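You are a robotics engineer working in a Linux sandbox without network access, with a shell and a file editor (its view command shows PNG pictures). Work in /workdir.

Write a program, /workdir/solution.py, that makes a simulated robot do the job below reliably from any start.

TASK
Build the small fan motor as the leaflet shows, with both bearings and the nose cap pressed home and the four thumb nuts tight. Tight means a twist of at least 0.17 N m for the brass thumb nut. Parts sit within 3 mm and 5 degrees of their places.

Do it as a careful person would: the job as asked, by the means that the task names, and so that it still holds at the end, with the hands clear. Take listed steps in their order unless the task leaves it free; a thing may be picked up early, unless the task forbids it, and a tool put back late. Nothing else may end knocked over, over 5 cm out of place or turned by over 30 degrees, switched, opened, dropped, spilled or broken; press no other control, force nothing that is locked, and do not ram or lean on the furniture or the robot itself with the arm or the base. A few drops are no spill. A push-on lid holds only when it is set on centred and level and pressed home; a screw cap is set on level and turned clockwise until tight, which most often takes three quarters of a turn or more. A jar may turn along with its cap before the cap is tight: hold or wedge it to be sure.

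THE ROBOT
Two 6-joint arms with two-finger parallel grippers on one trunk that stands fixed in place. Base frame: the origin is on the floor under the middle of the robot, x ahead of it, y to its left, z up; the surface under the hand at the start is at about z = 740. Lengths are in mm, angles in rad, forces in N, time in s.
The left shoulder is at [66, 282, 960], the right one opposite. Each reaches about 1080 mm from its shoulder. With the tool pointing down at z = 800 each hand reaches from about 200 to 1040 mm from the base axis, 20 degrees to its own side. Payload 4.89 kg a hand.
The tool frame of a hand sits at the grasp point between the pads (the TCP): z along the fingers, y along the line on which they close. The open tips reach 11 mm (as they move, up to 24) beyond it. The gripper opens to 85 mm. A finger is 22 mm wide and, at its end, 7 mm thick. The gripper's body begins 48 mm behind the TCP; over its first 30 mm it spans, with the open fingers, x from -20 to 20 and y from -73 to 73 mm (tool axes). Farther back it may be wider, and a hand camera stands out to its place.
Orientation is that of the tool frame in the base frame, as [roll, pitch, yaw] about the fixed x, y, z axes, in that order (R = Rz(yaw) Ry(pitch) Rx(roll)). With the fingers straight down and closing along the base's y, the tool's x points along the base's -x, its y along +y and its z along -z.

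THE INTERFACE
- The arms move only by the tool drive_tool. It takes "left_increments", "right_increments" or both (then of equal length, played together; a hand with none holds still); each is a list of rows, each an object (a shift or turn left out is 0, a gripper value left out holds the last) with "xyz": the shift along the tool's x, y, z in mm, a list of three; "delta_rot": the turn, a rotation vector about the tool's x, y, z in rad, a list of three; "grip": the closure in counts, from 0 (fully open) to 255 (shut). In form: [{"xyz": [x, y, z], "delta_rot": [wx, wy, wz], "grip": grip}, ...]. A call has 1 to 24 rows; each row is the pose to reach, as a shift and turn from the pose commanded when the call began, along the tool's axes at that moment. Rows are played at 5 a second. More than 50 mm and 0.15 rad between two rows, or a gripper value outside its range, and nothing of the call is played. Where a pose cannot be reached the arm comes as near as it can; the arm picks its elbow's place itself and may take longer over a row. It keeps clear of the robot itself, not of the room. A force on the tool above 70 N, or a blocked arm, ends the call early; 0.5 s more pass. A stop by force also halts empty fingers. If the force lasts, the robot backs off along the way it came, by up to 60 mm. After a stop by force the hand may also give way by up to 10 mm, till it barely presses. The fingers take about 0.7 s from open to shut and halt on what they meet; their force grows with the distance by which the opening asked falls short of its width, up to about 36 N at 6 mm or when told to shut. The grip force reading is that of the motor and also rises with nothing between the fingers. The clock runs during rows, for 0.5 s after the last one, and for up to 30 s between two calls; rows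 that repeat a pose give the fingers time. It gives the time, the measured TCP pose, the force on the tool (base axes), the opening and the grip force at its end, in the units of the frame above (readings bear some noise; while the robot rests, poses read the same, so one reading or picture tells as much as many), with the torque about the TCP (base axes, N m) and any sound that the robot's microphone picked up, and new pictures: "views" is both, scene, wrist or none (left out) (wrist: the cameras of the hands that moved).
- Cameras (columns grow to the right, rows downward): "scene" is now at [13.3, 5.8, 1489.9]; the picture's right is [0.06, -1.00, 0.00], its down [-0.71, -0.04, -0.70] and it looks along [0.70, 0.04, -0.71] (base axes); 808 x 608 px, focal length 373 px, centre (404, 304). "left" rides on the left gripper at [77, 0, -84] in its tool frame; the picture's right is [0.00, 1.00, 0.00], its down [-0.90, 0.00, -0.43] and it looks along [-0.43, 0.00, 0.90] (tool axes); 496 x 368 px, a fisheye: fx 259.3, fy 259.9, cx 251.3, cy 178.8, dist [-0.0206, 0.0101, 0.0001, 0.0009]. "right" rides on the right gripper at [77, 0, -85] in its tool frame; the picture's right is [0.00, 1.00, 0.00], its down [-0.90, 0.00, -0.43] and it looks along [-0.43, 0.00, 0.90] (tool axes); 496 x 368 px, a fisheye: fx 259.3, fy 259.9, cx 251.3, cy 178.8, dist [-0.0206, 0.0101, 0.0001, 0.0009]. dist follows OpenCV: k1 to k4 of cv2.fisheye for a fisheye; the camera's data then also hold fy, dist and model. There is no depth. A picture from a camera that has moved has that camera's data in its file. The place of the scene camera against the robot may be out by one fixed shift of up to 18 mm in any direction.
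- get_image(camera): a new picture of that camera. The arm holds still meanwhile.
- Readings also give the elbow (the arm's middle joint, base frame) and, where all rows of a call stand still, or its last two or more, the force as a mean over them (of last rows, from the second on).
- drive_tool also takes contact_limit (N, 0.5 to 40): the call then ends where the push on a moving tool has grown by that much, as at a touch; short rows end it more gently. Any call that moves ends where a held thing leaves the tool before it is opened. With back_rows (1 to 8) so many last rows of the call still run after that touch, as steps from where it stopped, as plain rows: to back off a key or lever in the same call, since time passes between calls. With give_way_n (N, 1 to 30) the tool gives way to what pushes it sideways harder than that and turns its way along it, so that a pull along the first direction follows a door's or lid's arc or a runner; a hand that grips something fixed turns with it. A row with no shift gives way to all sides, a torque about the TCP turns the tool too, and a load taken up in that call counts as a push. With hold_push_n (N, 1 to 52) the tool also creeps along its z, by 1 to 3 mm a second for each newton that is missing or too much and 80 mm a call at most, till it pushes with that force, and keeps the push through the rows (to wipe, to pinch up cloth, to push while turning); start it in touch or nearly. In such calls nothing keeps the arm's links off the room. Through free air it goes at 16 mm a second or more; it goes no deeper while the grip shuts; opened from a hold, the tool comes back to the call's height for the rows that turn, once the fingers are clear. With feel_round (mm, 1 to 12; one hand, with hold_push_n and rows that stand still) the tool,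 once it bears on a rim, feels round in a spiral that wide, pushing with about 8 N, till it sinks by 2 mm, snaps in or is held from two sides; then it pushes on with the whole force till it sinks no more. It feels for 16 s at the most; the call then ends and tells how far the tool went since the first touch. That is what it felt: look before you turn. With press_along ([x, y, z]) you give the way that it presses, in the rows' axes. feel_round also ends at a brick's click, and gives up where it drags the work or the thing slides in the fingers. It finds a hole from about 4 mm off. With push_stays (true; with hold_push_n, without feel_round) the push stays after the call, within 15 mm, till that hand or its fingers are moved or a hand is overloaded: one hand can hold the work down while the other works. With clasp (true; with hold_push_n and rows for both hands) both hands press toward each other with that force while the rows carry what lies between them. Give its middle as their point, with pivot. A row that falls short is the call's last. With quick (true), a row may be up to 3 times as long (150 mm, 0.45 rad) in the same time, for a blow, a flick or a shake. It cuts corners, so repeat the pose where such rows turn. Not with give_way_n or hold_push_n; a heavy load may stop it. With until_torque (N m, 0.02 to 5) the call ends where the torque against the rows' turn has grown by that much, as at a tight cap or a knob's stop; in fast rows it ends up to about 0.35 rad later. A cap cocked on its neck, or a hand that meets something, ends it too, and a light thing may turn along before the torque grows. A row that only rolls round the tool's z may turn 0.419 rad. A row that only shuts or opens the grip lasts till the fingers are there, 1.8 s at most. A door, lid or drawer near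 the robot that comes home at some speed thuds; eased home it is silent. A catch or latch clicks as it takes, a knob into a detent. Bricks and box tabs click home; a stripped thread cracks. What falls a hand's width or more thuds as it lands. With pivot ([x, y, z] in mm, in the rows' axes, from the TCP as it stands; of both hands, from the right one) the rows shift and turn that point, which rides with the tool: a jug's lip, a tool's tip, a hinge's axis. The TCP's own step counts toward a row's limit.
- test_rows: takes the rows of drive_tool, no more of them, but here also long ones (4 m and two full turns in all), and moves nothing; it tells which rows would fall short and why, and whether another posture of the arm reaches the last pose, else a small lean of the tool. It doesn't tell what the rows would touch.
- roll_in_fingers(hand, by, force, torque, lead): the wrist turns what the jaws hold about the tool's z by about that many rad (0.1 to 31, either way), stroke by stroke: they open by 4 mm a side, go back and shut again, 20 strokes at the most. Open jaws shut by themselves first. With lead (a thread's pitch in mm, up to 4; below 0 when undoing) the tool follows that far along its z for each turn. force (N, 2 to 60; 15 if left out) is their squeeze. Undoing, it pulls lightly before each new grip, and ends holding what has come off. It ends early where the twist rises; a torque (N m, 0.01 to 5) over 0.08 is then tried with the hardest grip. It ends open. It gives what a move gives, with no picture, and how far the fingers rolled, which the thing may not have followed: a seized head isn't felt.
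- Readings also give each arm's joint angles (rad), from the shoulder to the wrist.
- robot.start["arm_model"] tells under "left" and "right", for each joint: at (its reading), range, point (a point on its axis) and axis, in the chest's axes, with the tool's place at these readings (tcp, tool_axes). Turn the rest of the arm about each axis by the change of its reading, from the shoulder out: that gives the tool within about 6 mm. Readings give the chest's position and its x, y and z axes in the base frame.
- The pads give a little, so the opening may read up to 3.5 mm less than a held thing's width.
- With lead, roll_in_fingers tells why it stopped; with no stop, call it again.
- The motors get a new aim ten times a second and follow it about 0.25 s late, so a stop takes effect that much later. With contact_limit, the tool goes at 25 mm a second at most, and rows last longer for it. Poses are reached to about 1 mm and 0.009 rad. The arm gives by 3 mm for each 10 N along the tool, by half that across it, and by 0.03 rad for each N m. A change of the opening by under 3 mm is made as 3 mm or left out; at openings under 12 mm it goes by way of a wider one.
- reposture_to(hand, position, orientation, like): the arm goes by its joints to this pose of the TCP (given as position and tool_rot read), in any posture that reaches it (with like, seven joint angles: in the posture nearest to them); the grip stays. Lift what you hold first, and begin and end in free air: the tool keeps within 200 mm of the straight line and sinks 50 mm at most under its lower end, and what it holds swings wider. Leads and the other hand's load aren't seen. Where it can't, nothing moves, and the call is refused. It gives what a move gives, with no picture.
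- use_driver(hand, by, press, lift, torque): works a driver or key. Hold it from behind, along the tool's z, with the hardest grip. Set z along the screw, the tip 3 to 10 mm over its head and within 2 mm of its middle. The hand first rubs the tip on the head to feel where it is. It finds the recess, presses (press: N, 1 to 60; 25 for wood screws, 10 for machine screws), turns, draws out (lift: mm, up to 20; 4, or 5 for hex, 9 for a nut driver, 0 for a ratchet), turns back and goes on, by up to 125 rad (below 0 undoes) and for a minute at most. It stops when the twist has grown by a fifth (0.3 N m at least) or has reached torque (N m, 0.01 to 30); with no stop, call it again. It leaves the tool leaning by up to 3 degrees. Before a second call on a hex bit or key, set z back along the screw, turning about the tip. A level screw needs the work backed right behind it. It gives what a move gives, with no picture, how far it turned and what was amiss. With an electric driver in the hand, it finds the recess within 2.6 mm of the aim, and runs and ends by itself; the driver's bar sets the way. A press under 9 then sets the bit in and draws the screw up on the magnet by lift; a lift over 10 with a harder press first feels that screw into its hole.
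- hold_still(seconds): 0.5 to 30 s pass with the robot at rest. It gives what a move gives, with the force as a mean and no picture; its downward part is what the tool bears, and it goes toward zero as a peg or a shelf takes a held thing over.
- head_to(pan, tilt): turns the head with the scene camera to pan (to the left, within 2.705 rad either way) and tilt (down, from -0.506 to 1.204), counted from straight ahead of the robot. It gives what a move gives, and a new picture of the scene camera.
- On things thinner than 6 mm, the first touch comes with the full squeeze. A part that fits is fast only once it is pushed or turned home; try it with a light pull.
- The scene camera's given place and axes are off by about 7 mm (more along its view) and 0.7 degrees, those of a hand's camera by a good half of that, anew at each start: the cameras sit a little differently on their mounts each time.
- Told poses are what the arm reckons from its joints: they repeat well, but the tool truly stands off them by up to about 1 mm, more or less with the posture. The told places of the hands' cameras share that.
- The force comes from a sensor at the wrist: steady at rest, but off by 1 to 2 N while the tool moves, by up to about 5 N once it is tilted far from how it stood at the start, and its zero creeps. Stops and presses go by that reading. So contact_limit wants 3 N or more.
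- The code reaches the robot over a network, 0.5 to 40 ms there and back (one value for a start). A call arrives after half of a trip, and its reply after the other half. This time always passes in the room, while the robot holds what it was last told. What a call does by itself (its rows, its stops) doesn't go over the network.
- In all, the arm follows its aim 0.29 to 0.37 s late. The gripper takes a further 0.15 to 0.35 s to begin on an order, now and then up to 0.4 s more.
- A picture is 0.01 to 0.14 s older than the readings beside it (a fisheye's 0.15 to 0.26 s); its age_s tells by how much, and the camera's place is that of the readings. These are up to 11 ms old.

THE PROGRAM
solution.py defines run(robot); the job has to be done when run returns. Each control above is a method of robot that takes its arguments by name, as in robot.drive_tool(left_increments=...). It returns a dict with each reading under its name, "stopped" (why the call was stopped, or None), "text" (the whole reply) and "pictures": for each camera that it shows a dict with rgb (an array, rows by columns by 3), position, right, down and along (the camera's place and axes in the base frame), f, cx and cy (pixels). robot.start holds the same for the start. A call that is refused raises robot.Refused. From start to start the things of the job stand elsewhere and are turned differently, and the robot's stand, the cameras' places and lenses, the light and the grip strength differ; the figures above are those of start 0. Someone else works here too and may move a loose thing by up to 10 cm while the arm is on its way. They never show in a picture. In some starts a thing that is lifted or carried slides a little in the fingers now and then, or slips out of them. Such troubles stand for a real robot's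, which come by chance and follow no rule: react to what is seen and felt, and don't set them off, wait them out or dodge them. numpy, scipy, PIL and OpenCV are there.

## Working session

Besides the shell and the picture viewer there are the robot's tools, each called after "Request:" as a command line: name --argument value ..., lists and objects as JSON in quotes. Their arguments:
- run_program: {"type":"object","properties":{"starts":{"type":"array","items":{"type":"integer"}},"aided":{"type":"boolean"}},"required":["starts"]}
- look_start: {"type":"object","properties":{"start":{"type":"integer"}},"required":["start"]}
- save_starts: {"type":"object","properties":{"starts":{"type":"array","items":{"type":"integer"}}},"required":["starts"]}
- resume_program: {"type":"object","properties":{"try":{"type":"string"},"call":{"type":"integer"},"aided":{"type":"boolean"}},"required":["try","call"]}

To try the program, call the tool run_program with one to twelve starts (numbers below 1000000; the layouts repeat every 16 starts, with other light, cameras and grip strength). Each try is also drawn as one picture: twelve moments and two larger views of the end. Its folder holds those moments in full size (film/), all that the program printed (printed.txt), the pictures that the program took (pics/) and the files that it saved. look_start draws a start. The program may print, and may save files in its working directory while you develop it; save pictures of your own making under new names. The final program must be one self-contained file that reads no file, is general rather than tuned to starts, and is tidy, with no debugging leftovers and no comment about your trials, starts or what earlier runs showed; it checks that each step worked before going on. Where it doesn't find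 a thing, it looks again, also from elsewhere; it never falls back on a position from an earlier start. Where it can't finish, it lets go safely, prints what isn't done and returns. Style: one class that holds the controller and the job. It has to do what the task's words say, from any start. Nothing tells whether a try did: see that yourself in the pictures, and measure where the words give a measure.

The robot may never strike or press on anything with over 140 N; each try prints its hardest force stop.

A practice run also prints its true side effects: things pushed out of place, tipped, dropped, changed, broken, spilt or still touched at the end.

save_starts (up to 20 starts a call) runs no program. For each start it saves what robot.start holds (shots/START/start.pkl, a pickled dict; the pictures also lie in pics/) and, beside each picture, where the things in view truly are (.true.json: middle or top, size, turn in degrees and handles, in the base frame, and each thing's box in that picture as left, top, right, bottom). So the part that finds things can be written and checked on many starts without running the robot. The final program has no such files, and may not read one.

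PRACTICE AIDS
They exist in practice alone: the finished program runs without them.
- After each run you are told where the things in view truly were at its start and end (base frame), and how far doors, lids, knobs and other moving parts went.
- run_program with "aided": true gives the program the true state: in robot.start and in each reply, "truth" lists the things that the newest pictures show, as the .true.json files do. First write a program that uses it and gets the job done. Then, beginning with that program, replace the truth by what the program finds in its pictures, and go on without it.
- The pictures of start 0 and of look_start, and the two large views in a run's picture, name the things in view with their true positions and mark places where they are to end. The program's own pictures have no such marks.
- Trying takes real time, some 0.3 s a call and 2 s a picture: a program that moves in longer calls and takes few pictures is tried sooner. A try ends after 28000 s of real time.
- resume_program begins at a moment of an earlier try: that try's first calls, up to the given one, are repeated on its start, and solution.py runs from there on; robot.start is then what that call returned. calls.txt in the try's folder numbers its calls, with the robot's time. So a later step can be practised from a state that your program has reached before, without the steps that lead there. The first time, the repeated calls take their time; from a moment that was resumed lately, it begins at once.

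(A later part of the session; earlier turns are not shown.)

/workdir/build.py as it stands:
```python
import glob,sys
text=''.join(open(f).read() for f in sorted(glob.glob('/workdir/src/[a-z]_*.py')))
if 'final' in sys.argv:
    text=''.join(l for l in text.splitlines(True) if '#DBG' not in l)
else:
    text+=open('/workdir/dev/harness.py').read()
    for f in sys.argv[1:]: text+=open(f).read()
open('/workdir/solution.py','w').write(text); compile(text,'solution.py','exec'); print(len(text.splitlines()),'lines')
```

```bash
cd /workdir; cat src/f_grip.py; sed -n 1,330p src/g_job.py
```

```text
def stands(thing):
    return thing.axes[2, 2] > 0.999 or (KINDS[thing.name].two_ended and thing.axes[2, 2] < -0.999)


def endwise(thing, axes):
    return abs(thing.axes[:, 2] @ axes[:, 1]) > 0.8


def hold_on(thing, position, axes):
    """How a part sits between shut fingers: its pose in the tool frame and the width that they hold.

    lean is that of the tool that has the part upright (None if it is held by its ends), twist the part's yaw then.
    """
    part = KINDS[thing.name]
    hold = SimpleNamespace(name=thing.name, middle=(thing.middle - position) @ axes * [1, 0, 1], axes=axes.T @ thing.axes,
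                           width=part.shape.height, lean=None, twist=0.0)
    if not endwise(thing, axes):
        hold.width, hold.lean = part.width, lean_of(axes, thing.axes[:, 2])
        if part.two_ended:
            hold.lean = wrap(hold.lean - np.mean(LEAN_RANGE), np.pi) + np.mean(LEAN_RANGE)
        if thing.name == "fan":
            x, y, _ = tool_axes(0, hold.lean) @ hold.axes[:, 0]
            hold.twist = np.arctan2(y, x)
        hold.axes = tool_axes(0, hold.lean).T @ turn(UP * hold.twist)
    return hold


def carried(hold, position, axes):
    """The held part with the tool at this pose."""
    thing = place(KINDS[hold.name].shape, position + axes @ hold.middle, axes @ hold.axes)
    thing.name = hold.name
    return thing


def resting_lean(hold):
    """The tool's lean at which to set a part down, whether it then stands or else lies, and by how much it tips."""
    if hold.lean is None:
        return 0.0, False, 0.0
    profile = KINDS[hold.name].shape.bulk.profile
    steady = max(0.6 * np.arctan2(profile[profile[:, 1] == 0, 0].max(), profile[:, 1].max() / 2), 0.1)
    for quarters, most in ((0, steady), (1, 0.2), (-1, 0.2)):
        wanted = hold.lean + quarters * np.pi / 2
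        lean = np.clip(wanted, *LEAN_RANGE)
        if abs(lean - wanted) < most:
            return lean, quarters == 0, abs(lean - wanted)
    return None, False, 0.0


def finger_ends(*openings):
    """Points on the last 16 mm of the fingers, in the tool frame."""
    return np.array([(x, side * (opening / 2 + y), tip_depth(opening) - z) for opening in openings for side in (-1, 1)
                     for x in np.linspace(-11, 11, 7) for y in (0, 7.5) for z in (0, 4, 8, 12, 16)])


def grip_axes(thing):
    """Tool axes that close the fingers square on the part."""
    axis = thing.axes[:, 2]
    leans = (0.0, 0.26, 0.52, -0.26, -0.52) + (() if stands(thing) else (-0.79, -1.05))
    frames, yaws = [np.eye(3)], np.arange(24) * np.pi / 12
    if thing.shape.slab:
        frames, yaws = [thing.axes @ (np.eye(3) if axis[2] > 0 else TOOL_DOWN)], yaws[::6]
    elif abs(axis[2]) < 0.999:
        frames, yaws = turn(np.outer((0, 0.2, -0.2, 0.4, -0.4), axis)), yaws[::12] + np.arctan2(axis[1], axis[0])
    options = [frame @ tool_axes(yaw, lean) for frame in frames for lean in leans for yaw in yaws]
    if abs(axis[2]) < 0.45 and thing.shape.height < 30 and not thing.shape.slab:
        options += [tool_axes(yaw + np.pi / 2, lean) for lean in leans[:5] for yaw in yaws]
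    return [axes for axes in options if abs(yaw_of(axes)) < 2.4 and LEAN_RANGE[0] - 0.03 < lean_of(axes) < LEAN_RANGE[1] + 0.05]


def grip_place(thing, axes, opening, board):
    """The tool's position that puts most of the part's waist between the pads, and that length.

    The fingers stay off the ground, both here and where the part is set down.
    """
    part = KINDS[thing.name]
    waist = to_base(thing, UP * np.arange(part.waist[0] + 0.25, part.waist[1], 0.5)[:, None])
    if endwise(thing, axes):
        waist = thing.middle + UP * np.arange(-5.25, 2, 0.5)[:, None]
    centre = waist.mean(axis=0)
    hold = hold_on(thing, centre, axes)
    depth = tip_depth(hold.width)
    x, z = np.meshgrid(np.arange(-12, 12.1, 1.5), np.arange(-8, 30, 0.5))
    shifts = np.column_stack([x.ravel(), 0 * x.ravel(), z.ravel() - depth])
    own = (waist - centre) @ axes - shifts[:, None]
    length = 0.5 * ((abs(own[..., 0]) < 10) & (own[..., 2] < depth - 1) & (own[..., 2] > depth - 36)).sum(axis=1)
    positions = centre + shifts @ axes.T
    ends = positions[:, None] + finger_ends(hold.width, opening) @ axes.T
    floor = ground(board, ends, 2.0) + 0.9
    if stands(thing):
        tip = part.tip if axes[2, 2] < -0.999 else part.waist[0]
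        floor = np.maximum(floor, thing.middle[2] - thing.shape.height / 2 + tip - 0.25)
    later = tool_axes(0, resting_lean(hold)[0])
    foot = carried(hold, np.zeros(3), later)
    drop = foot.middle[2] - low_point(foot) + 0.7 - shifts @ later[2] - (finger_ends(hold.width) @ later[2]).min()
    worth = length - 2 * np.maximum(drop, 0) - 0.04 * abs(shifts[:, 0]) - 0.01 * shifts[:, 2]
    worth[(ends[..., 2] < floor).any(axis=1) | (drop > 3)] = 0
    return positions[worth.argmax()], worth.max()


def hand_gap(points, position, axes, opening):
    """The distance from the hand to the nearest of the points, up to 20 mm."""
    boxes = hand_boxes(opening)
    own = (points - position) @ axes
    own = own[((own > boxes[:, 0].min(axis=0) - 20) & (own < boxes[:, 1].max(axis=0) + 20)).all(axis=1)]
    beyond = np.maximum(0, np.maximum(boxes[:, :1] - own, own - boxes[:, 1:]))
    return np.linalg.norm(beyond, axis=2).min(initial=20.0)


class Setback(Exception):
    """Something went wrong that a new attempt may mend."""


class MotorBuilder:
    """Drives the two arms, keeps a model of the bench and builds the motor step by step."""

    def __init__(self, robot):
        self.robot, self.state = robot, dict(robot.start)
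        self.model = robot.start["arm_model"]
        self.aim = {hand: self.pose(hand) for hand in HANDS}
        self.mount = {hand: np.zeros(6) for hand in HANDS}
        self.wood, self.base = {}, {}
        self.hand = self.hold = self.board = self.leaflet = None
        self.fixed, self.loose, self.built, self.misses = [], [], [], []

    # Moving the arms

    def pose(self, hand):
        axes = Rotation.from_euler("xyz", self.state[hand + "_tool_rot"]).as_matrix()
        return np.array(self.state[hand + "_position"], float), axes

    def joints(self, hand, position, axes):
        """The arm's joint angles at a tool pose, or None if that is out of comfortable reach."""
        frame = np.array(self.state["chest axes"])
        joints = solve_joints(self.model[hand], frame @ (position - self.state["chest position"]), frame @ axes)
        if joints is None or joints[3] < 0.24 or abs(joints[5] - np.pi / 2) > 1.25:
            return None
        low, high = np.transpose(self.model[hand]["range"])
        return joints if ((joints > low + 0.12) & (joints < high - 0.12) | (low == high)).all() else None

    def eased(self, hand, position, axes):
        """The pose, or one within reach that points a little outward and, failing that, lies nearer."""
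        outward = unit((position - [60, SIDE[hand] * 420, 0]) * [1, 1, 0])
        for k in range(60):
            pose = position - outward * 8 * max(k - 10, 0), turn(np.cross(outward, UP) * 0.04 * min(k, 10)) @ axes
            if self.joints(hand, *pose) is not None:
                return pose
        raise Setback("a pose is out of reach")

    def route(self, hand, goals, pace=45.0):
        """Rows of poses from the present aim through the goals; the wrist never turns round the back."""
        start, axes = self.aim[hand]
        wrist = SIDE[hand] * self.state[hand + "_joint angles"][-1]
        rows, yaw = [], wrist + wrap(yaw_of(axes) - wrist)
        tilt = rotvec(turn(-UP * yaw) @ axes @ TOOL_DOWN)
        for end, axes in goals:
            end_yaw = yaw_of(axes)
            end_tilt = rotvec(turn(-UP * end_yaw) @ axes @ TOOL_DOWN)
            count = np.ceil(max(np.linalg.norm(end - start) / pace, (abs(end_yaw - yaw) + np.linalg.norm(end_tilt - tilt)) / 0.14) - 1e-3)
            for share in np.minimum(np.arange(1, count + 2) / count, 1) if count > 0 else ():
                rows.append((start + (end - start) * share,
                             turn(UP * (yaw + (end_yaw - yaw) * share)) @ turn(tilt + (end_tilt - tilt) * share) @ TOOL_DOWN))
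            start, yaw, tilt = end, end_yaw, end_tilt
        return rows or [self.aim[hand]]

    def play(self, routes, opening=None, rest=1, views=None, **options):
        """Plays rows of poses for one hand or both, and tells whether a touch ended them."""
        count = max(map(len, routes.values())) + rest
        routes = {hand: rows + rows[-1:] * (count - len(rows)) for hand, rows in routes.items()}
        grip = {} if opening is None else {"grip": int(round(255 - 3 * min(opening, 85)))}
        for chunk in np.array_split(np.arange(count), -(-count // 24)):
            call = dict(options, **({"views": views} if views and chunk[-1] == count - 1 else {}))
            for hand, rows in routes.items():
                origin, frame = self.aim[hand]
                call[hand + "_increments"] = [dict(grip, xyz=((rows[i][0] - origin) @ frame).tolist(),
                                                   delta_rot=rotvec(frame.T @ rows[i][1]).tolist()) for i in chunk]
            self.state.update(self.robot.drive_tool(**call))
            self.aim.update({hand: rows[chunk[-1]] for hand, rows in routes.items()})
            stopped = self.state["stopped"]
            if stopped: self.say("STOP", stopped[:110], self.pose(hand)[0], self.state[hand + "_ft_force"], self.state[hand + "_opening"])  #DBG
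            if stopped or self.lost():
                break
        for hand in routes:
            position, axes = self.pose(hand)
            if stopped or np.abs(position - self.aim[hand][0]).max() > 1.2 or np.abs(rotvec(axes @ self.aim[hand][1].T)).max() > 0.012:
                if not stopped and not options and np.abs(position - self.aim[hand][0]).max() > 3: self.say("OFF AIM", position - self.aim[hand][0])  #DBG
                self.aim[hand] = position, axes
        if self.lost():
            name, self.hold = self.hold.name, None
            raise Setback(f"the {name} slipped out of the fingers")
        if stopped and not options:
            raise Setback(f"the arm was stopped: {stopped}")
        return bool(stopped)

    def lost(self):
        return bool(self.hold) and (self.state[self.hand + "_opening"] < self.hold.width - 5
                                    or "left the tool" in (self.state["stopped"] or ""))

    def move(self, *goals, pace=45.0, **options):
        return self.play({self.hand: self.route(self.hand, goals, pace)}, **options)

    def shift(self, by, **options):
        position, axes = self.aim[self.hand]
        return self.move((position + by, axes), **options)

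    def rise(self, by, pace=15.0, **options):
        position, axes = self.aim[self.hand]
        self.move(self.eased(self.hand, position + UP * max(by, 0), axes), pace=pace, **options)

    def fly(self, position, axes, **options):
        """Takes the working hand to a pose: up, across over all things and well before the leaflet, then down."""
        ends = [self.aim[self.hand], (position, axes)]
        front = self.base[self.hand].middle[0] + 80
        turns = [np.minimum(end, [front, np.inf, np.inf]) for end, _ in ends]
        line = np.vstack([np.linspace(*pair, 25) for pair in itertools.pairwise([ends[0][0], *turns, position])])
        points = self.obstacles(leaflet=False)
        width = 130 + 280 * max(np.hypot(*frame[:2, 2]) for _, frame in ends)
        top = points[cKDTree(line[:, :2]).query(points[:, :2])[0] < width, 2].max(initial=785)
        hang = max([32] + [-cloud([carried(self.hold, np.zeros(3), frame)])[:, 2].min() for _, frame in ends if self.hold])
        height = max(top + hang + 14, min(end[2] for end, _ in ends))
        stops = zip([ends[0][0], *turns, position], [ends[0][1]] * 2 + [axes] * 2)
        vias = [self.eased(self.hand, np.r_[point[:2], max(point[2], height)], frame) for point, frame in stops]
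        self.move(*vias, (position, axes), **options)

    def park_pose(self, hand):
        return np.array([500, SIDE[hand] * 470, 990.0]), tool_axes(0)

    def use(self, hand):
        """Makes this the working hand, or neither; the one that worked before goes to the side."""
        if self.hand and self.hand != hand:
            self.fly(*self.park_pose(self.hand), opening=85)
        self.hand = hand

    # The model of the bench

    def seat(self, hand, step, foot):
        """A step's part in its place on the base as this hand sees it, with its foot at that height."""
        base, shape = self.base[hand], KINDS[step.name].shape
        middle = base.middle + base.axes @ [*step.spot, 0]
        thing = place(shape, [*middle[:2], foot + shape.height / 2], base.axes)
        thing.name = step.name
        return thing

    def stack(self, hand):
        """The base's seat and studs and the parts that are built in."""
        base = self.base[hand]
        return [place(shape, base.middle + base.axes @ [*spot, BASE_TOP + shape.height / 2 - base.middle[2]])
                for shape, spot in [(SEAT, (0, 0))] + [(STUD, stud) for stud in STUDS]] + \
            [self.seat(hand, step, step.home) for step in self.built]

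    def obstacles(self, but=None, leaflet=True):
        hand = self.hand or HANDS[0]
        loose = [thing for thing in self.loose if thing is not but and thing.merit > 0.35]
        return cloud([self.base[hand], *self.stack(hand), *self.fixed, *loose] + [self.leaflet] * bool(leaflet and self.leaflet))

    def room(self, hand, position, axes, opening, points):
        """The gap between hand or wrist and the points; below zero out of reach. The joint angles come with it."""
        joints = self.joints(hand, position, axes)
        if joints is None:
            return -1.0, None
        links = chain(self.model[hand], joints)[3] @ self.state["chest axes"] + self.state["chest position"]
        wrist = np.vstack([(links[3] + 2 * links[4]) / 3, links[4], links[5], position - 242 * axes[:, 2]])
        body = corners(hand_boxes(opening)[8:]).reshape(-1, 3) @ axes.T + position
        wrist_gap = min(np.linalg.norm(points - point, axis=1).min() for point in wrist)
        return min(hand_gap(points, position, axes, opening), wrist_gap - 65, wrist[:, 2].min() - BOARD_Z - 65,
                   body[:, 2].min() - BOARD_Z), joints

    # Looking

    def view(self, hand):
        view = make_view(self.state["pictures"][hand], self.mount[hand])
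        mask_hand(view, *self.pose(hand), self.state[hand + "_opening"])
        view.wood = self.wood.get(hand)
        self.keep(view, hand)  #DBG
        return view

    def look_from(self, position, axes, **options):
        self.fly(position, axes, views="wrist", **options)
        return self.view(self.hand)

    def look_at(self, point, yaws):
        """Views of a point from close by, one for each yaw that leaves room for the hand."""
        points, views = self.obstacles(), []
        for yaw in yaws:
            for height, lean in itertools.product((75, 105, 140, 180), (0, 0.25, 0.5)):
                axes = tool_axes(yaw, lean)
                position = point - height * axes[:, 2]
                if self.room(self.hand, position, axes, 85, points)[0] > 15:
                    views.append(self.look_from(position, axes, opening=85))
                    break
        return views

    def overhead(self, hand, x, y, lean=0.0, z=1015.0):
        """The tool's pose that has its camera high over a place."""
        axes = tool_axes(0, lean)
        return self.eased(hand, np.array([x, y, z]) - axes @ CAMERA_IN_TOOL, axes)

    def views_over(self, hand, near):
        """Two high views of a place, from its left and its right."""
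        views = []
        for side in (80, -80):
            pose = self.overhead(hand, near[0] - 85, near[1] + SIDE[hand] * side, z=1060 + 60 * bool(self.hold))
            self.play({hand: self.route(hand, [pose])}, views="wrist")
            views.append(self.view(hand))
        return views

    def calibrate(self, hand, places):
        """Finds the base, and from views all round it the error in this hand's camera mount."""
        for near in places:
            views = self.views_over(hand, near)
            base = guess_base(views, near)
            if base is None:
                continue
            for yaw in (-2.2, -1.1, 0.0, 1.1, 2.2):
                axes = tool_axes(yaw)
                pose = self.eased(hand, np.r_[base.middle[:2], 925] - 30 * axes[:, 0], axes)
                self.play({hand: self.route(hand, [pose])}, views="wrist")
                views.append(self.view(hand))
            fit(base, views, np.diag([10, 10, 0, 0, 0, 0.1]), (16, 12, 8, 4), 2)
            base.shape = BARE_BASE
            share = fit(base, views, np.diag([3, 3, 0, 0, 0, 0.03]), (3, 2, 2), 2)
            self.say("calibrate", hand, base.middle, rotvec(base.axes)[2] * 1000, views[0].mount, share)  #DBG
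            if share > 0.65:
                base.shape = BASE
                self.hand, self.base[hand], self.mount[hand] = hand, base, views[0].mount
                return self.use(None)
        raise Setback("the green base was not found")

    def survey(self):
        """Looks over the whole bench with both hands and lists the loose parts."""
        self.use(None)
        x, y, _ = self.base["left"].middle
        seen = {hand: [] for hand in HANDS}
        for row, (ahead, lean) in enumerate(((-170, -0.15), (-70, -0.15), (-10, 0.1), (45, 0.2))):
            for across in (420, 260, 100)[::(-1) ** row]:
                self.play({hand: self.route(hand, [self.overhead(hand, x + ahead, y + across - shift, lean)])
                           for hand, shift in zip(HANDS, (0, 520))}, opening=85, views="wrist")
                for hand in HANDS:
                    seen[hand].append(self.view(hand))
        self.play({hand: self.route(hand, [self.park_pose(hand)]) for hand in HANDS})
        views = seen["left"] + seen["right"]
        self.board = self.board or place(BOARD, [x - 10, y, (TABLE_Z + BOARD_Z) / 2], self.base["left"].axes)
        fit(self.board, views, np.diag([20, 20, 0, 0, 0, 0.05]), (12, 6, 3, 2))
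        self.fixed = [place(shape, to_base(self.board, np.array([*spot, BOARD.height + shape.height / 2])), self.board.axes)
                      for shape, *spot in FIXTURES]
        for hand in HANDS:
            wood = gather(seen[hand], [tones(view.rgb) for view in seen[hand]], grid(self.board.middle, (140, 370), 10.0, BOARD_Z), 0.7)
            self.wood[hand] = np.nanmedian(wood.reshape(-1, 3), axis=0)
            for view in seen[hand]:
                view.wood = self.wood[hand]
        self.leaflet = find_leaflet(views, self.board) or self.leaflet
        self.loose = []
        self.add_parts(views, self.board.middle + [25, 0, 0], (230, 530))

    def add_parts(self, views, centre, half):
        points = grid(centre, half, 2.0)
        points[..., 2] = ground(self.board, points)
        allowed = ~covers(self.base["left"], points, 4) & (to_own(self.board, points)[..., 0] > -200)
        if self.leaflet:
            own = to_own(self.leaflet, points)
            allowed &= (own[..., 2] > 4) | (abs(own[..., 1]) > LEAFLET.slab[1] + 5)
        found = detect(views, self.board, points, allowed, self.loose + self.fixed[:1])
        for thing in found: self.tell("found", thing)  #DBG
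        self.loose += found

    def search(self, near):
        """Looks anew at the surroundings of a place, where a part may have been moved or has fallen."""
        x, y = min(near[0], self.base[self.hand].middle[0] + 85), near[1]
        spots = ((-120, 70, -0.1), (-120, -70, -0.1), (-40, -70, 0.15), (-40, 70, 0.15))
        views = [self.look_from(*self.overhead(self.hand, x + a, y + b, lean), opening=85) for a, b, lean in spots]
        self.loose = [thing for thing in self.loose if thing.merit > 0.35 or np.abs(thing.middle - near)[:2].max() > 130]
        self.add_parts(views, near, (140, 140))

    def forget(self, thing):
        self.loose = [other for other in self.loose if other is not thing]

    def follow_base(self, view):
        """Measures the base again, for it lies loose; it is looked for if it isn't where it was."""
        hand, old = self.hand, self.base[self.hand]
        for thing in self.stack(hand)[5:] + [carried(self.hold, *self.pose(hand))]:
            hide(view, cloud([thing])[::7])
        base = place(BASE, old.middle, old.axes)
        share = fit(base, [view], np.diag([1.5, 1.5, 0, 0, 0, 0.01]), (5, 3, 2, 2))
        self.say("base", base.middle - old.middle, rotvec(base.axes @ old.axes.T)[2] * 1000, share)  #DBG
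        if share < 0.4:
            self.rise(40)
            views = self.views_over(hand, old.middle)
            base = guess_base(views, old.middle)
            if base is None or fit(base, views, np.diag([10, 10, 0, 0, 0, 0.1]), (12, 8, 4, 2, 2)) < 0.3:
                raise Setback("the base is not to be seen")
            self.say("BASE REFOUND", base.middle - old.middle)  #DBG
        shift, spin = base.middle - old.middle, rotvec(base.axes @ old.axes.T)
        moved = np.linalg.norm(shift) + 44 * abs(spin[2]) > 1.0
        for thing in self.base.values() if moved else [old]:
            weight = 1.0 if moved else 0.3
            thing.middle, thing.axes = thing.middle + weight * shift, turn(weight * spin) @ thing.axes
        return share >= 0.4

    # Taking a part up and setting it down

    def plan_grip(self, thing, hands, fitters):
        """The best way to take a part: straight from above by a hand that can build it in, or else so as to set it down anew."""
        points, options = self.obstacles(but=thing), []
        for axes, hand in itertools.product(grip_axes(thing), hands):
            hold = hold_on(thing, thing.middle, axes)
            lean, upright, tipping = resting_lean(hold)
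            direct = stands(thing) and axes[2, 2] < -0.999 and hand in fitters
            if lean is not None:
                cost = 100 * (not direct) + 100 * (not upright) + 1.5 * abs(yaw_of(axes)) \
                    + 6 * abs(lean_of(axes)) + 6 * abs(lean) + 40 * tipping + 30 * abs(axes[2, 1]) - 0.02 * SIDE[hand] * thing.middle[1]
                options.append(SimpleNamespace(hand=hand, axes=axes, direct=direct, cost=cost, width=hold.width))
        best = None
        for grip in sorted(options, key=lambda grip: grip.cost):
            if best and grip.cost > best.cost:
                break
            if self.joints(grip.hand, thing.middle + UP * (thing.shape.height / 2 + 20) - 24 * grip.axes[:, 2], grip.axes) is None:
                continue
            for slack in (18, 9):
                opening = min(grip.width + slack, 85)
                position, worth = grip_place(thing, grip.axes, opening, self.board)
                gap, joints = self.room(grip.hand, position, grip.axes, opening, points)
                hover = position + UP * max(thing.middle[2] + low_point(thing) - position[2] + 42, 30)
                gap = min(gap, self.room(grip.hand, hover, grip.axes, opening, points)[0])
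                if worth > 2.5 and gap > 1.5:
                    cost = grip.cost + 4 * max(9 - gap, 0) + 20 * max(0.6 - joints[3], 0) + 3 * max(7 - worth, 0) + 18 - slack
                    if best is None or cost < best.cost:
                        best = SimpleNamespace(**dict(vars(grip), cost=cost, opening=opening, position=position, hover=hover))
                        best.info = (gap, worth, joints[3])  #DBG
                    if gap > 7:
                        break
        return best

    def choose(self, name):
        """The loose part of this kind that is surest to be there; the bench is surveyed anew if none is."""
        def trust(thing):
            return thing.merit * 0.7 ** sum(np.linalg.norm((thing.middle - miss)[:2]) < 12 for miss in self.misses)
```

```bash
cd /workdir; sed -n 331,640p src/g_job.py; cat dev/harness.py
```

```text
        for again in (False, True):
            if again:
                self.survey()
            things = [thing for thing in self.loose if thing.name == name]
            if things and (again or max(map(trust, things)) > 0.3):
                return max(things, key=trust)
        raise Setback(f"no {name} was found")

    def examine(self, thing, views):
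        """Replaces a listed part by what close views show in its place; if that is nothing, it is looked for."""
        names = [thing.name] if KINDS[thing.name].blob else [name for name, part in KINDS.items() if not part.blob]
        self.forget(thing)
        seen = identify(names, thing.middle, 10, views, self.board) if views else None
        if seen: self.tell("examine", seen, seen.middle - thing.middle, [round(merit_of(seen, [v])[0], 2) for v in views])  #DBG
        if seen is None or seen.merit < 0.25 or merit_of(seen, views[-1:])[0] < 0.3 * seen.merit:
            self.misses.append(thing.middle)
            self.search(thing.middle)
            raise Setback(f"the {thing.name} is not where it was")
        self.loose.append(seen)
        if seen.name != thing.name:
            raise Setback(f"what looked like a {thing.name} is a {seen.name}")
        return seen

    def take(self, name, fitters):
        """Picks up a part of this kind; tells whether it is held ready to be built in."""
        def plan(hands):
            grip = self.plan_grip(thing, hands, fitters)
            if grip is None:
                self.misses.append(thing.middle)
                raise Setback(f"there is no way to grip the {name}")
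            self.say("plan", grip.hand, grip.direct, grip.position, yaw_of(grip.axes), lean_of(grip.axes), grip.opening, grip.info, grip.cost)  #DBG
            return grip

        thing = self.choose(name)
        grip = self.plan_grip(thing, HANDS, fitters)
        self.use(grip.hand if grip else HANDS[thing.middle[1] < self.board.middle[1]])
        yaw = np.clip(yaw_of(grip.axes), -1.2, 1.2) if grip else 0.0
        target = thing.middle + UP * max(low_point(thing) - 40, 0)
        views = self.look_at(target, (yaw - 1.0, yaw + 1.0))
        views += self.look_at(target, (yaw, yaw - 0.5, yaw + 0.5)[:2 - len(views) + (not stands(thing))])
        thing = self.examine(thing, views)
        grip = plan(HANDS)
        if grip.hand != self.hand:
            self.use(grip.hand)
            views = self.look_at(target, (yaw - 0.8, yaw + 0.8))
        views.append(self.look_from(grip.hover, grip.axes, opening=grip.opening))
        thing = self.examine(thing, views)
        final = plan([self.hand])
        if np.linalg.norm(rotvec(final.axes @ grip.axes.T)) > 0.3 or final.opening != grip.opening:
            self.fly(final.hover, final.axes, opening=final.opening)
        else:
            self.move((final.hover, final.axes), pace=10)
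        self.close_on(thing, final)
        return final.direct

    def close_on(self, thing, grip):
        """Comes down round the part with care, shuts the fingers, checks its width and lifts it."""
        hand, width = self.hand, grip.width
        astray = (self.pose(hand)[0] - self.aim[hand][0]) * [1, 1, 0]
        self.move((grip.position - astray, grip.axes), pace=5, contact_limit=4, views="wrist")
        self.tell("at part", thing, self.pose(hand)[0] - grip.position, merit_of(thing, [self.view(hand)]))  #DBG
        short = self.pose(hand)[0][2] - grip.position[2]
        if short < 2:
            self.shift(UP * 0.7 * bool(self.state["stopped"]), opening=0, rest=3)
        if short >= 2 or not width - 4 < self.state[hand + "_opening"] < width + 1.5:
            self.say("MISS", short, self.state[hand + "_opening"])  #DBG
            self.shift(0, opening=grip.opening, rest=2)
            self.rise(grip.hover[2] - self.aim[hand][0][2])
            self.forget(thing)
            self.misses.append(thing.middle)
            self.search(thing.middle)
            raise Setback(f"the fingers missed the {thing.name}")
        self.forget(thing)
        self.hold = hold_on(thing, *self.pose(hand))
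        self.say("held", self.hold, self.state[hand + "_opening"], self.state[hand + "_finger_force"])  #DBG
        self.rise(25, pace=8, views="wrist")
        self.check_hold(self.view(hand))

    def check_hold(self, view):
        """Measures how the part sits in the fingers now."""
        position, axes = self.pose(self.hand)
        thing = carried(self.hold, position, axes)
        before = merit_of(thing, [view])[0]
        slack = block_diag(axes[:, ::2] * [1.0, 1.0], axes[:, 1:2] * 0.03)
        share = fit(thing, [view], slack, (5, 3, 2, 2))
        hold = hold_on(thing, position, axes)
        self.say("hold", self.hold.name, hold.middle - self.hold.middle, hold.lean - self.hold.lean, before, merit_of(thing, [view])[0], share)  #DBG
        self.tell("carried", carried(self.hold, position, axes))  #DBG

    def let_go(self):
        width, self.hold = self.hold.width, None
        self.shift(0, opening=width + 10, rest=2)

    def put_down(self, fitters):
        """Sets the held part on a free place of the board, upright if it can be, in reach of a hand that builds it in."""
        hand, hold, points = self.hand, self.hold, self.obstacles()
        lean, upright, _ = resting_lean(hold)
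        spots = to_base(self.board, grid((0, 0), (135, 360), 15.0, BOARD.height).reshape(-1, 3))
        inset = (BOARD.slab[:2] - np.abs(to_own(self.board, spots)[:, :2])).min(axis=1)
        shape = KINDS[hold.name].shape.bulk
        free = np.minimum(cKDTree(points[:, :2]).query(spots[:, :2])[0], inset + 15) - max(shape.reach, shape.height / 2 * (not upright))
        cost = 2 * np.maximum(45 - free, 0) + 0.1 * np.linalg.norm(spots - self.aim[hand][0], axis=1) + 0.15 * spots[:, 0]
        for spot in spots[np.argsort(cost)][free[np.argsort(cost)] > 14]:
            above = spot + UP * (shape.height + 60), tool_axes(0)
            if not any((joints := self.joints(other, *above)) is not None and joints[3] > 0.5 for other in fitters):
                continue
            for yaw in np.array([0, 0.5, -0.5, 1, -1, 1.5, -1.5][:7 if upright else 5]):
                axes = tool_axes(yaw, lean)
                thing = carried(hold, np.zeros(3), axes)
                position = spot + UP * low_point(thing) - thing.middle
                if min(self.room(hand, position + UP * up, axes, min(hold.width + 10, 85), points)[0] for up in (0, 30)) > 10:
                    self.say("put down", spot, yaw, lean, upright)  #DBG
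                    self.fly(position + UP * 25, axes)
                    self.move((position - UP * 12, axes), pace=2.5, contact_limit=3)
                    thing = carried(hold, *self.pose(hand))
                    self.tell("down", thing, self.pose(hand)[0] - position)  #DBG
                    self.let_go()
                    thing.middle, thing.merit = spot + UP * low_point(thing), 1.0
                    thing.axes = turn(UP * (yaw + hold.twist)) if upright else thing.axes
                    self.loose.append(thing)
                    return self.rise(45)
        raise Setback("there is no free place on the board")

    # Building a part in

    def tool_pose(self, hand, step, hold, yaw, foot):
        """The tool's pose that has the held part upright at its place, with its foot at that height."""
        axes = self.base[hand].axes @ tool_axes(yaw, hold.lean)
        return self.seat(hand, step, foot).middle - axes @ hold.middle, axes

    def lowest(self, step, hold):
        """How far down the part can be led before its guide would meet the palm."""
        return max(step.rest, step.guide - 49.5 - hold.middle[2] - KINDS[step.name].shape.height / 2)

    def way_in(self, hand, step, hold):
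        """The yaw at which this hand has most room to build the part in, or None."""
        part, foot = KINDS[step.name], self.lowest(step, hold)
        points, middle = self.obstacles(), self.seat(hand, step, foot).middle
        points = points[(np.linalg.norm((points - middle)[:, :2], axis=1) > 9) & (points[:, 2] > foot + part.tip + 1)]
        options = []
        for yaw in wrap(np.arange(part.turns or 24) * 2 * np.pi / (part.turns or 24) - hold.twist):
            gap, _ = self.room(hand, *self.tool_pose(hand, step, hold, yaw, foot + 8), min(part.width + 10, 85), points)
            joints = self.joints(hand, *self.tool_pose(hand, step, hold, yaw, step.mouth + 6))
            if abs(yaw) < 2.4 and gap > 3 and joints is not None:
                options.append((min(gap, 12) - 1.5 * abs(yaw), yaw))
        return max(options)[1] if options else None

    def fitters(self, step):
        """The hands that can build this step's part in."""
        part = KINDS[step.name]
        hold = SimpleNamespace(name=step.name, lean=0.0, twist=0.0,
                               middle=UP * (tip_depth(part.width) + part.tip - part.shape.height / 2))
        hands = [hand for hand in HANDS if self.way_in(hand, step, hold) is not None]
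        elbow = {hand: self.joints(hand, *self.tool_pose(hand, step, hold, self.way_in(hand, step, hold), step.mouth + 6))[3] for hand in hands}
        return [hand for hand in hands if elbow[hand] > min(0.45, max(elbow.values()) - 0.01)]

    def foot(self):
        """Where the held part's foot is."""
        return to_base(carried(self.hold, *self.pose(self.hand)), np.zeros(3))

    def insert(self, step):
        """Leads the held part down into its place, giving way and feeling round where it catches."""
        hand = self.hand
        yaw = self.way_in(hand, step, self.hold)
        if yaw is None:
            raise Setback(f"the {step.name} cannot be brought in as it is held")
        top = cloud(self.stack(hand))[:, 2].max()
        for _ in range(2):
            view = self.look_from(*self.eased(hand, *self.tool_pose(hand, step, self.hold, yaw, top + 12)))
            self.check_hold(view)
            if self.follow_base(view):
                break
        self.move(self.tool_pose(hand, step, self.hold, yaw, min(top, step.mouth + 25) + 8) if top <= step.mouth + 25 else self.eased(hand, *self.tool_pose(hand, step, self.hold, yaw, top + 12)), pace=8)
        self.move(self.tool_pose(hand, step, self.hold, yaw, step.mouth + 5), pace=5, contact_limit=5)
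        lowest, felt, last = self.lowest(step, self.hold), False, np.inf
        aside = (self.seat(hand, step, 0).middle - self.foot()) * [1, 1, 0]
        self.tell("mouth", carried(self.hold, *self.pose(hand)), aside, yaw)  #DBG
        self.shift(aside * (self.foot()[2] < step.mouth + 8), rest=0)
        for _ in range(8):
            self.shift(UP * (lowest - 4 * (lowest == step.rest) - self.foot()[2]), pace=3, contact_limit=5)
            foot = self.foot()[2]
            self.say("lowered", foot, lowest, self.state[hand + "_ft_force"])  #DBG
            if foot < lowest + 2.2:
                return
            if foot > last - 1.5:
                if felt:
                    break
                self.shift(0, rest=4, hold_push_n=10, feel_round=4)
                self.say("FELT", self.foot(), self.state["text"][-300:])  #DBG
                felt = True
            else:
                self.shift(np.clip(0.15 * np.array(self.state[hand + "_ft_force"]), -0.8, 0.8) * [1, 1, 0] + UP * 1.5)
            last = foot
        if self.foot()[2] > step.mouth - 14:
            self.rise(top + 12 - self.foot()[2], pace=6)
            raise Setback(f"the {step.name} does not go in")

    def centred(self, step, tips, opening):
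        """The tool's pose over the middle of a step's place, with the fingertips at that height."""
        middle = self.seat(self.hand, step, 0).middle
        return np.r_[middle[:2], tips + tip_depth(opening)], tool_axes(yaw_of(self.aim[self.hand][1]))

    def press(self, step):
        """Presses a push fit home with the fingertips."""
        top = step.home + KINDS[step.name].shape.height
        self.move(self.centred(step, top + 12, step.press), pace=8)
        self.shift(0, opening=step.press, rest=3)
        self.move(self.centred(step, top - 4, step.press), pace=3, contact_limit=5)
        for force in (20, 37):
            self.shift(0, rest=7, hold_push_n=force)
            self.say("press", force, self.pose(self.hand)[0][2] - tip_depth(step.press) - top, self.state[self.hand + "_ft_force"])  #DBG
        proud = self.pose(self.hand)[0][2] - tip_depth(step.press) - top
        self.shift(UP * 12, pace=6)
        if abs(proud) > 3:
            raise Setback(f"the {step.name} does not press home")

    def tighten(self, step):
        """Runs a thumb nut down its stud until it is tight."""
        hand, part = self.hand, KINDS[step.name]
        self.move(self.centred(step, step.rest + part.tip, part.width), pace=3)
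        for _ in range(7):
            self.state.update(self.robot.roll_in_fingers(hand=hand, by=30, force=15, torque=0.25, lead=1.0))
            self.aim[hand] = self.pose(hand)
            self.say("roll", self.state.get("fingers rolled"), self.state.get("strokes"), self.pose(hand)[0], self.state[hand + "_joint angles"][-1], self.state["stopped"])  #DBG
            if self.state["stopped"]:
                break
        if "torque" not in (self.state["stopped"] or ""):
            raise Setback("the nut does not come tight")

    def clear_stack(self, **options):
        top = cloud(self.stack(self.hand))[:, 2].max()
        self.rise(top + 40 - self.aim[self.hand][0][2], **options)

    def confirm(self, step):
        """Checks by sight that the part sits in its place."""
        thing, view = self.seat(self.hand, step, step.home), self.view(self.hand)
        shifts = np.vstack([grid((0, 0), (1, 1), 1.0, z).reshape(-1, 3) for z in (-1.5, 0, 1.5)])
        self.tell("confirm", thing, merit_of(thing, [view], shifts).max(), support(thing, [view])[1])  #DBG

    def attempt(self, step):
        """Tries one step; tells whether it is done or the part has only been set down in a better way."""
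        fitters = self.fitters(step)
        if not fitters:
            raise Setback(f"neither hand reaches the place of the {step.name}")
        if not self.take(step.name, fitters):
            self.put_down(fitters)
            return False
        self.insert(step)
        self.let_go()
        self.built.append(step)
        try:
            if step.press is not None:
                self.press(step)
            if step.name == "nut":
                self.tighten(step)
        except Setback as setback:
            self.say("UNHANDLED", setback)  #DBG
        self.clear_stack(views="wrist")
        self.confirm(step)
        return True

    def recover(self, step, setback):
        """Frees the working hand after a setback and looks for a part that has fallen."""
        if self.hold:
            self.put_down(self.fitters(step) or HANDS)
        elif "slipped" in str(setback):
            near = self.pose(self.hand)[0]
            self.shift(0, opening=KINDS[step.name].width + 10, rest=2)
            self.rise(30)
            self.search(near)

    def prepare(self):
        """Clears the view, finds the base, calibrates both hands' cameras on it and surveys the bench."""
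        self.play({hand: self.route(hand, [self.park_pose(hand)]) for hand in HANDS}, opening=85, views="scene")
        places = green_places(self.state["pictures"]["scene"])[:2]
        places += [np.array([x, 0.0, BOARD_Z]) for x in (700, 580, 820)]
        for hand in HANDS:
            self.calibrate(hand, [base.middle for base in self.base.values()] + places)
        self.survey()

    def build(self):
        self.prepare()
        for step in STEPS[len(self.built):]:
            setback = None
            for _ in range(14):
                self.say("=== STEP", STEPS.index(step), step.name)  #DBG
                try:
                    if setback:
                        last, setback = setback, None
                        self.recover(step, last)
                    if self.attempt(step):
                        break
                except Setback as trouble:
                    self.say("SETBACK", trouble)  #DBG
                    setback = trouble
            else:
                raise setback or Setback(f"the {step.name} could not be set upright")
        self.use(None)


def run(robot):
    builder = MotorBuilder(robot)
    try:
        builder.build()
        print("The motor is built.")
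    except (Setback, robot.Refused) as trouble:
        print(f"Stopped: {trouble}. Not done: {', '.join(step.name for step in STEPS[len(builder.built):])}.")


import pickle, time, traceback, io
np.set_printoptions(suppress=True, linewidth=250, precision=2)
_NAMES = {'short spacer': 'short spacer', 'long spacer': 'long spacer', 'shaft collar': 'collar', 'sealed bearing': 'bearing', 'brass thumb nut': 'nut',
          'wound stator': 'stator', 'motor front plate': 'plate', 'cage rotor': 'rotor', 'blue fan': 'fan'}
_log = open('log.txt', 'w'); _views = open('views.pkl', 'wb'); _n = dict(calls=0, views=0, t0=time.time())
def _fmt(a):
    if isinstance(a, (float, np.floating)): return '%.2f' % a
    if isinstance(a, (tuple, list)): return '(' + ' '.join(map(_fmt, a)) + ')'
    if isinstance(a, SimpleNamespace): return ' '.join(f'{k}={_fmt(v)}' for k, v in vars(a).items())
    return str(a).replace('\n', '|')
def _say(self, *a):
    print(f"c{_n['calls']} v{_n['views']} t{self.state['time_s']:.0f}", *map(_fmt, a), file=_log, flush=True)
def _tell(self, tag, thing, *a):
    near = [t for t in self.state.get('truth', []) if _NAMES.get(t['name'], t['name']).endswith(thing.name) and np.linalg.norm(t['centre'] - thing.middle) < 40]
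    t = min(near, key=lambda t: np.linalg.norm(t['centre'] - thing.middle)) if near else None
    _say(self, tag, thing.name, thing.middle.round(1), 'tilt %.0f' % np.degrees(tilt_of(thing)), 'm', getattr(thing, 'merit', 0.0),
         f"[true {(t['centre'] - thing.middle).round(1)} t{t['tilt']}]" if t else '', *a)
    pickle.dump(dict(tag=tag, n=_n['views'], name=thing.name, middle=thing.middle.copy(), axes=thing.axes.copy(), true=t, hold=self.hold and vars(self.hold),
                     base={h: (b.middle, b.axes) for h, b in self.base.items()}, board=self.board and (self.board.middle, self.board.axes),
                     wood=self.wood, built=len(self.built)), _views); _views.flush()
def _keep(self, view, hand):
    _n['views'] += 1
    pic = dict(self.state['pictures'][hand]); pic['rgb'] = cv2.imencode('.png', pic['rgb'])[1]
    pickle.dump(dict(tag='view', n=_n['views'], pic=pic, hand=hand, mount=self.mount[hand], pose=self.pose(hand), opening=self.state[hand + '_opening'],
                     truth=self.state.get('truth')), _views); _views.flush()
MotorBuilder.say, MotorBuilder.tell, MotorBuilder.keep = _say, _tell, _keep
class _Counted:
    def __init__(self, robot): self._r = robot
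    def __getattr__(self, k):
        v = getattr(self._r, k)
        if k in ('start', 'Refused') or not callable(v): return v
        def f(**kw):
            r = v(**kw); _n['calls'] += 1; return r
        return f
_run = run
def run(robot):
    try: _run(_Counted(robot))
    except Exception: print(traceback.format_exc()[-700:]); traceback.print_exc(file=_log); _log.flush()
    print('real %.0f s cpu %.0f s' % (time.time() - _n['t0'], time.process_time()))
```

```bash
cd /workdir; python3 build.py
```

```text
1491 lines
```

Request:
run_program --starts '[2,6,14]' --aided true

```text
start 2: the program ran to its end; ended at 1179 s after 322 calls; force stops 0; side effects: none; picture: runs/012_start2/film.png
truly, at the start (base frame, mm): short spacer middle [565.0, 248.0, 763.0], turned -124.0 degrees; long spacer middle [563.0, -312.0, 766.0], turned -81.0 degrees; short spacer middle [784.0, 281.0, 763.0], turned -102.0 degrees; long spacer middle [866.0, -221.0, 754.0], turned 130.0 degrees; short spacer middle [566.0, 330.0, 763.0], turned 2.0 degrees; long spacer middle [728.0, -390.0, 766.0], turned 140.0 degrees; short spacer middle [617.0, 361.0, 763.0], turned -114.0 degrees; long spacer middle [765.0, -436.0, 754.0], turned -63.0 degrees; wound stator middle [572.0, 4.0, 770.0], turned -166.0 degrees; cage rotor middle [773.0, 167.0, 815.0], turned -100.0 degrees; motor front plate middle [567.0, -241.0, 761.0], turned -14.0 degrees; shaft collar middle [849.0, 342.0, 759.0], turned 49.0 degrees; blue fan middle [770.0, -188.0, 763.0], turned -90.0 degrees; sealed bearing middle [639.0, 207.0, 756.0], turned 23.0 degrees; sealed bearing middle [692.0, 300.0, 756.0], turned -135.0 degrees; brass thumb nut middle [721.0, -344.0, 764.0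], turned 39.0 degrees
truly, at the end (base frame, mm): short spacer middle [741.0, 11.0, 775.0], turned -66.0 degrees; long spacer middle [563.0, -312.0, 766.0], turned -81.0 degrees; short spacer middle [679.0, 11.0, 775.0], turned -66.0 degrees; short spacer middle [679.0, -51.0, 775.0], turned 64.0 degrees; long spacer middle [728.0, -390.0, 766.0], turned 140.0 degrees; short spacer middle [741.0, -51.0, 775.0], turned -69.0 degrees; long spacer middle [765.0, -436.0, 754.0], turned -63.0 degrees; wound stator middle [710.0, -20.0, 794.0], turned 180.0 degrees; cage rotor middle [835.0, 244.0, 763.0], turned 95.0 degrees; motor front plate middle [567.0, -241.0, 761.0], turned -14.0 degrees; shaft collar middle [849.0, 342.0, 759.0], turned 49.0 degrees; blue fan middle [770.0, -188.0, 763.0], turned -90.0 degrees; sealed bearing middle [692.0, 300.0, 756.0], turned -135.0 degrees; brass thumb nut middle [721.0, -344.0, 764.0], turned 39.0 degrees; brass thumb nut middle [641.0, -449.0, 752.0], turned -129.0 degrees; brass thumb nut middle [652.0, -306.0, 764.0], turned -4.0 degrees
Stopped: no rotor was found. Not done: rotor, long spacer, long spacer, long spacer, long spacer, plate, bearing, nut, nut, nut, nut, collar, fan, cap.
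real 2507 s cpu 824 s

start 6: the program ran to its end; ended at 1682 s after 383 calls; force stops 0; side effects: none; picture: runs/012_start6/film.png
truly, at the start (base frame, mm): short spacer middle [766.0, 396.0, 751.0], turned 139.0 degrees; long spacer middle [560.0, -219.0, 766.0], turned -136.0 degrees; short spacer middle [690.0, 415.0, 763.0], turned 37.0 degrees; long spacer middle [741.0, -68.0, 766.0], turned -34.0 degrees; short spacer middle [471.0, 462.0, 763.0], turned -37.0 degrees; long spacer middle [616.0, -256.0, 766.0], turned 145.0 degrees; short spacer middle [618.0, 497.0, 751.0], turned -41.0 degrees; long spacer middle [580.0, -289.0, 766.0], turned 89.0 degrees; wound stator middle [468.0, 67.0, 770.0], turned -158.0 degrees; cage rotor middle [711.0, 208.0, 815.0], turned 155.0 degrees; motor front plate middle [501.0, -131.0, 761.0], turned -123.0 degrees; shaft collar middle [686.0, 456.0, 759.0], turned -162.0 degrees; blue fan middle [654.0, -103.0, 763.0], turned -2.0 degrees; sealed bearing middle [521.0, 293.0, 756.0], turned 102.0 degrees; sealed bearing middle [574.0, 413.0, 756.0], turned -35.0 degrees; brass thumb nut middle [770.0, -280.0, 752.0], turned 134.0 degrees
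truly, at the end (base frame, mm): short spacer middle [642.0, 48.0, 775.0], turned 113.0 degrees; short spacer middle [579.0, 48.0, 775.0], turned 72.0 degrees; long spacer middle [641.0, 47.0, 816.0], turned -48.0 degrees; long spacer middle [580.0, 110.0, 816.0], turned 132.0 degrees; short spacer middle [580.0, 110.0, 775.0], turned 7.0 degrees; long spacer middle [579.0, 48.0, 816.0], turned 103.0 degrees; wound stator middle [610.0, 79.0, 794.0], turned 180.0 degrees; cage rotor middle [610.0, 79.0, 833.0], turned 155.0 degrees; motor front plate middle [610.0, 79.0, 839.0], turned -180.0 degrees; shaft collar middle [610.0, 79.0, 857.0], turned -162.0 degrees; blue fan middle [614.0, 79.0, 875.0], turned -18.0 degrees; sealed bearing middle [610.0, 79.0, 845.0], turned 98.0 degrees; brass thumb nut middle [579.0, 110.0, 848.0], turned 117.0 degrees; brass thumb nut middle [641.0, 48.0, 848.0], turned -60.0 degrees; brass thumb nut middle [579.0, 48.0, 848.0], turned 54.0 degrees; brass thumb nut middle [641.0, 110.0, 848.0], turned 94.0 degrees
The motor is built.
real 4096 s cpu 110 s

start 14: the program ran to its end; ended at 1762 s after 396 calls; force stops 0; side effects: none; picture: runs/012_start14/film.png
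truly, at the start (base frame, mm): short spacer middle [963.0, 384.0, 751.0], turned 62.0 degrees; long spacer middle [665.0, -270.0, 766.0], turned -36.0 degrees; short spacer middle [875.0, 440.0, 751.0], turned 53.0 degrees; long spacer middle [954.0, -244.0, 766.0], turned 128.0 degrees; short spacer middle [687.0, 455.0, 751.0], turned 7.0 degrees; long spacer middle [759.0, -308.0, 766.0], turned -65.0 degrees; short spacer middle [725.0, 342.0, 763.0], turned 1.0 degrees; long spacer middle [671.0, -394.0, 754.0], turned -178.0 degrees; wound stator middle [804.0, 211.0, 770.0], turned -98.0 degrees; cage rotor middle [700.0, -10.0, 815.0], turned -120.0 degrees; motor front plate middle [712.0, -149.0, 761.0], turned 43.0 degrees; shaft collar middle [762.0, 360.0, 759.0], turned -42.0 degrees; blue fan middle [889.0, -137.0, 763.0], turned 0.0 degrees; sealed bearing middle [646.0, 335.0, 756.0], turned -98.0 degrees; sealed bearing middle [822.0, 461.0, 744.0], turned 23.0 degrees; brass thumb nut middle [638.0, -48.0, 752.0], turned 82.0 degrees
truly, at the end (base frame, mm): short spacer middle [841.0, -1.0, 775.0], turned 109.0 degrees; long spacer middle [779.0, 61.0, 816.0], turned -66.0 degrees; short spacer middle [779.0, 61.0, 775.0], turned 16.0 degrees; long spacer middle [841.0, -1.0, 816.0], turned 95.0 degrees; short spacer middle [779.0, -1.0, 775.0], turned 25.0 degrees; long spacer middle [779.0, -1.0, 816.0], turned -127.0 degrees; wound stator middle [811.0, 30.0, 794.0], turned -90.0 degrees; cage rotor middle [810.0, 30.0, 833.0], turned -122.0 degrees; motor front plate middle [810.0, 30.0, 839.0], turned 0.0 degrees; shaft collar middle [810.0, 30.0, 857.0], turned -42.0 degrees; blue fan middle [814.0, 30.0, 875.0], turned -18.0 degrees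; sealed bearing middle [810.0, 30.0, 845.0], turned -100.0 degrees; brass thumb nut middle [841.0, -1.0, 848.0], turned 69.0 degrees; brass thumb nut middle [841.0, 61.0, 848.0], turned 36.0 degrees; brass thumb nut middle [779.0, -1.0, 848.0], turned -71.0 degrees; brass thumb nut middle [779.0, 61.0, 848.0], turned -5.0 degrees
The motor is built.
real 4422 s cpu 106 s
```

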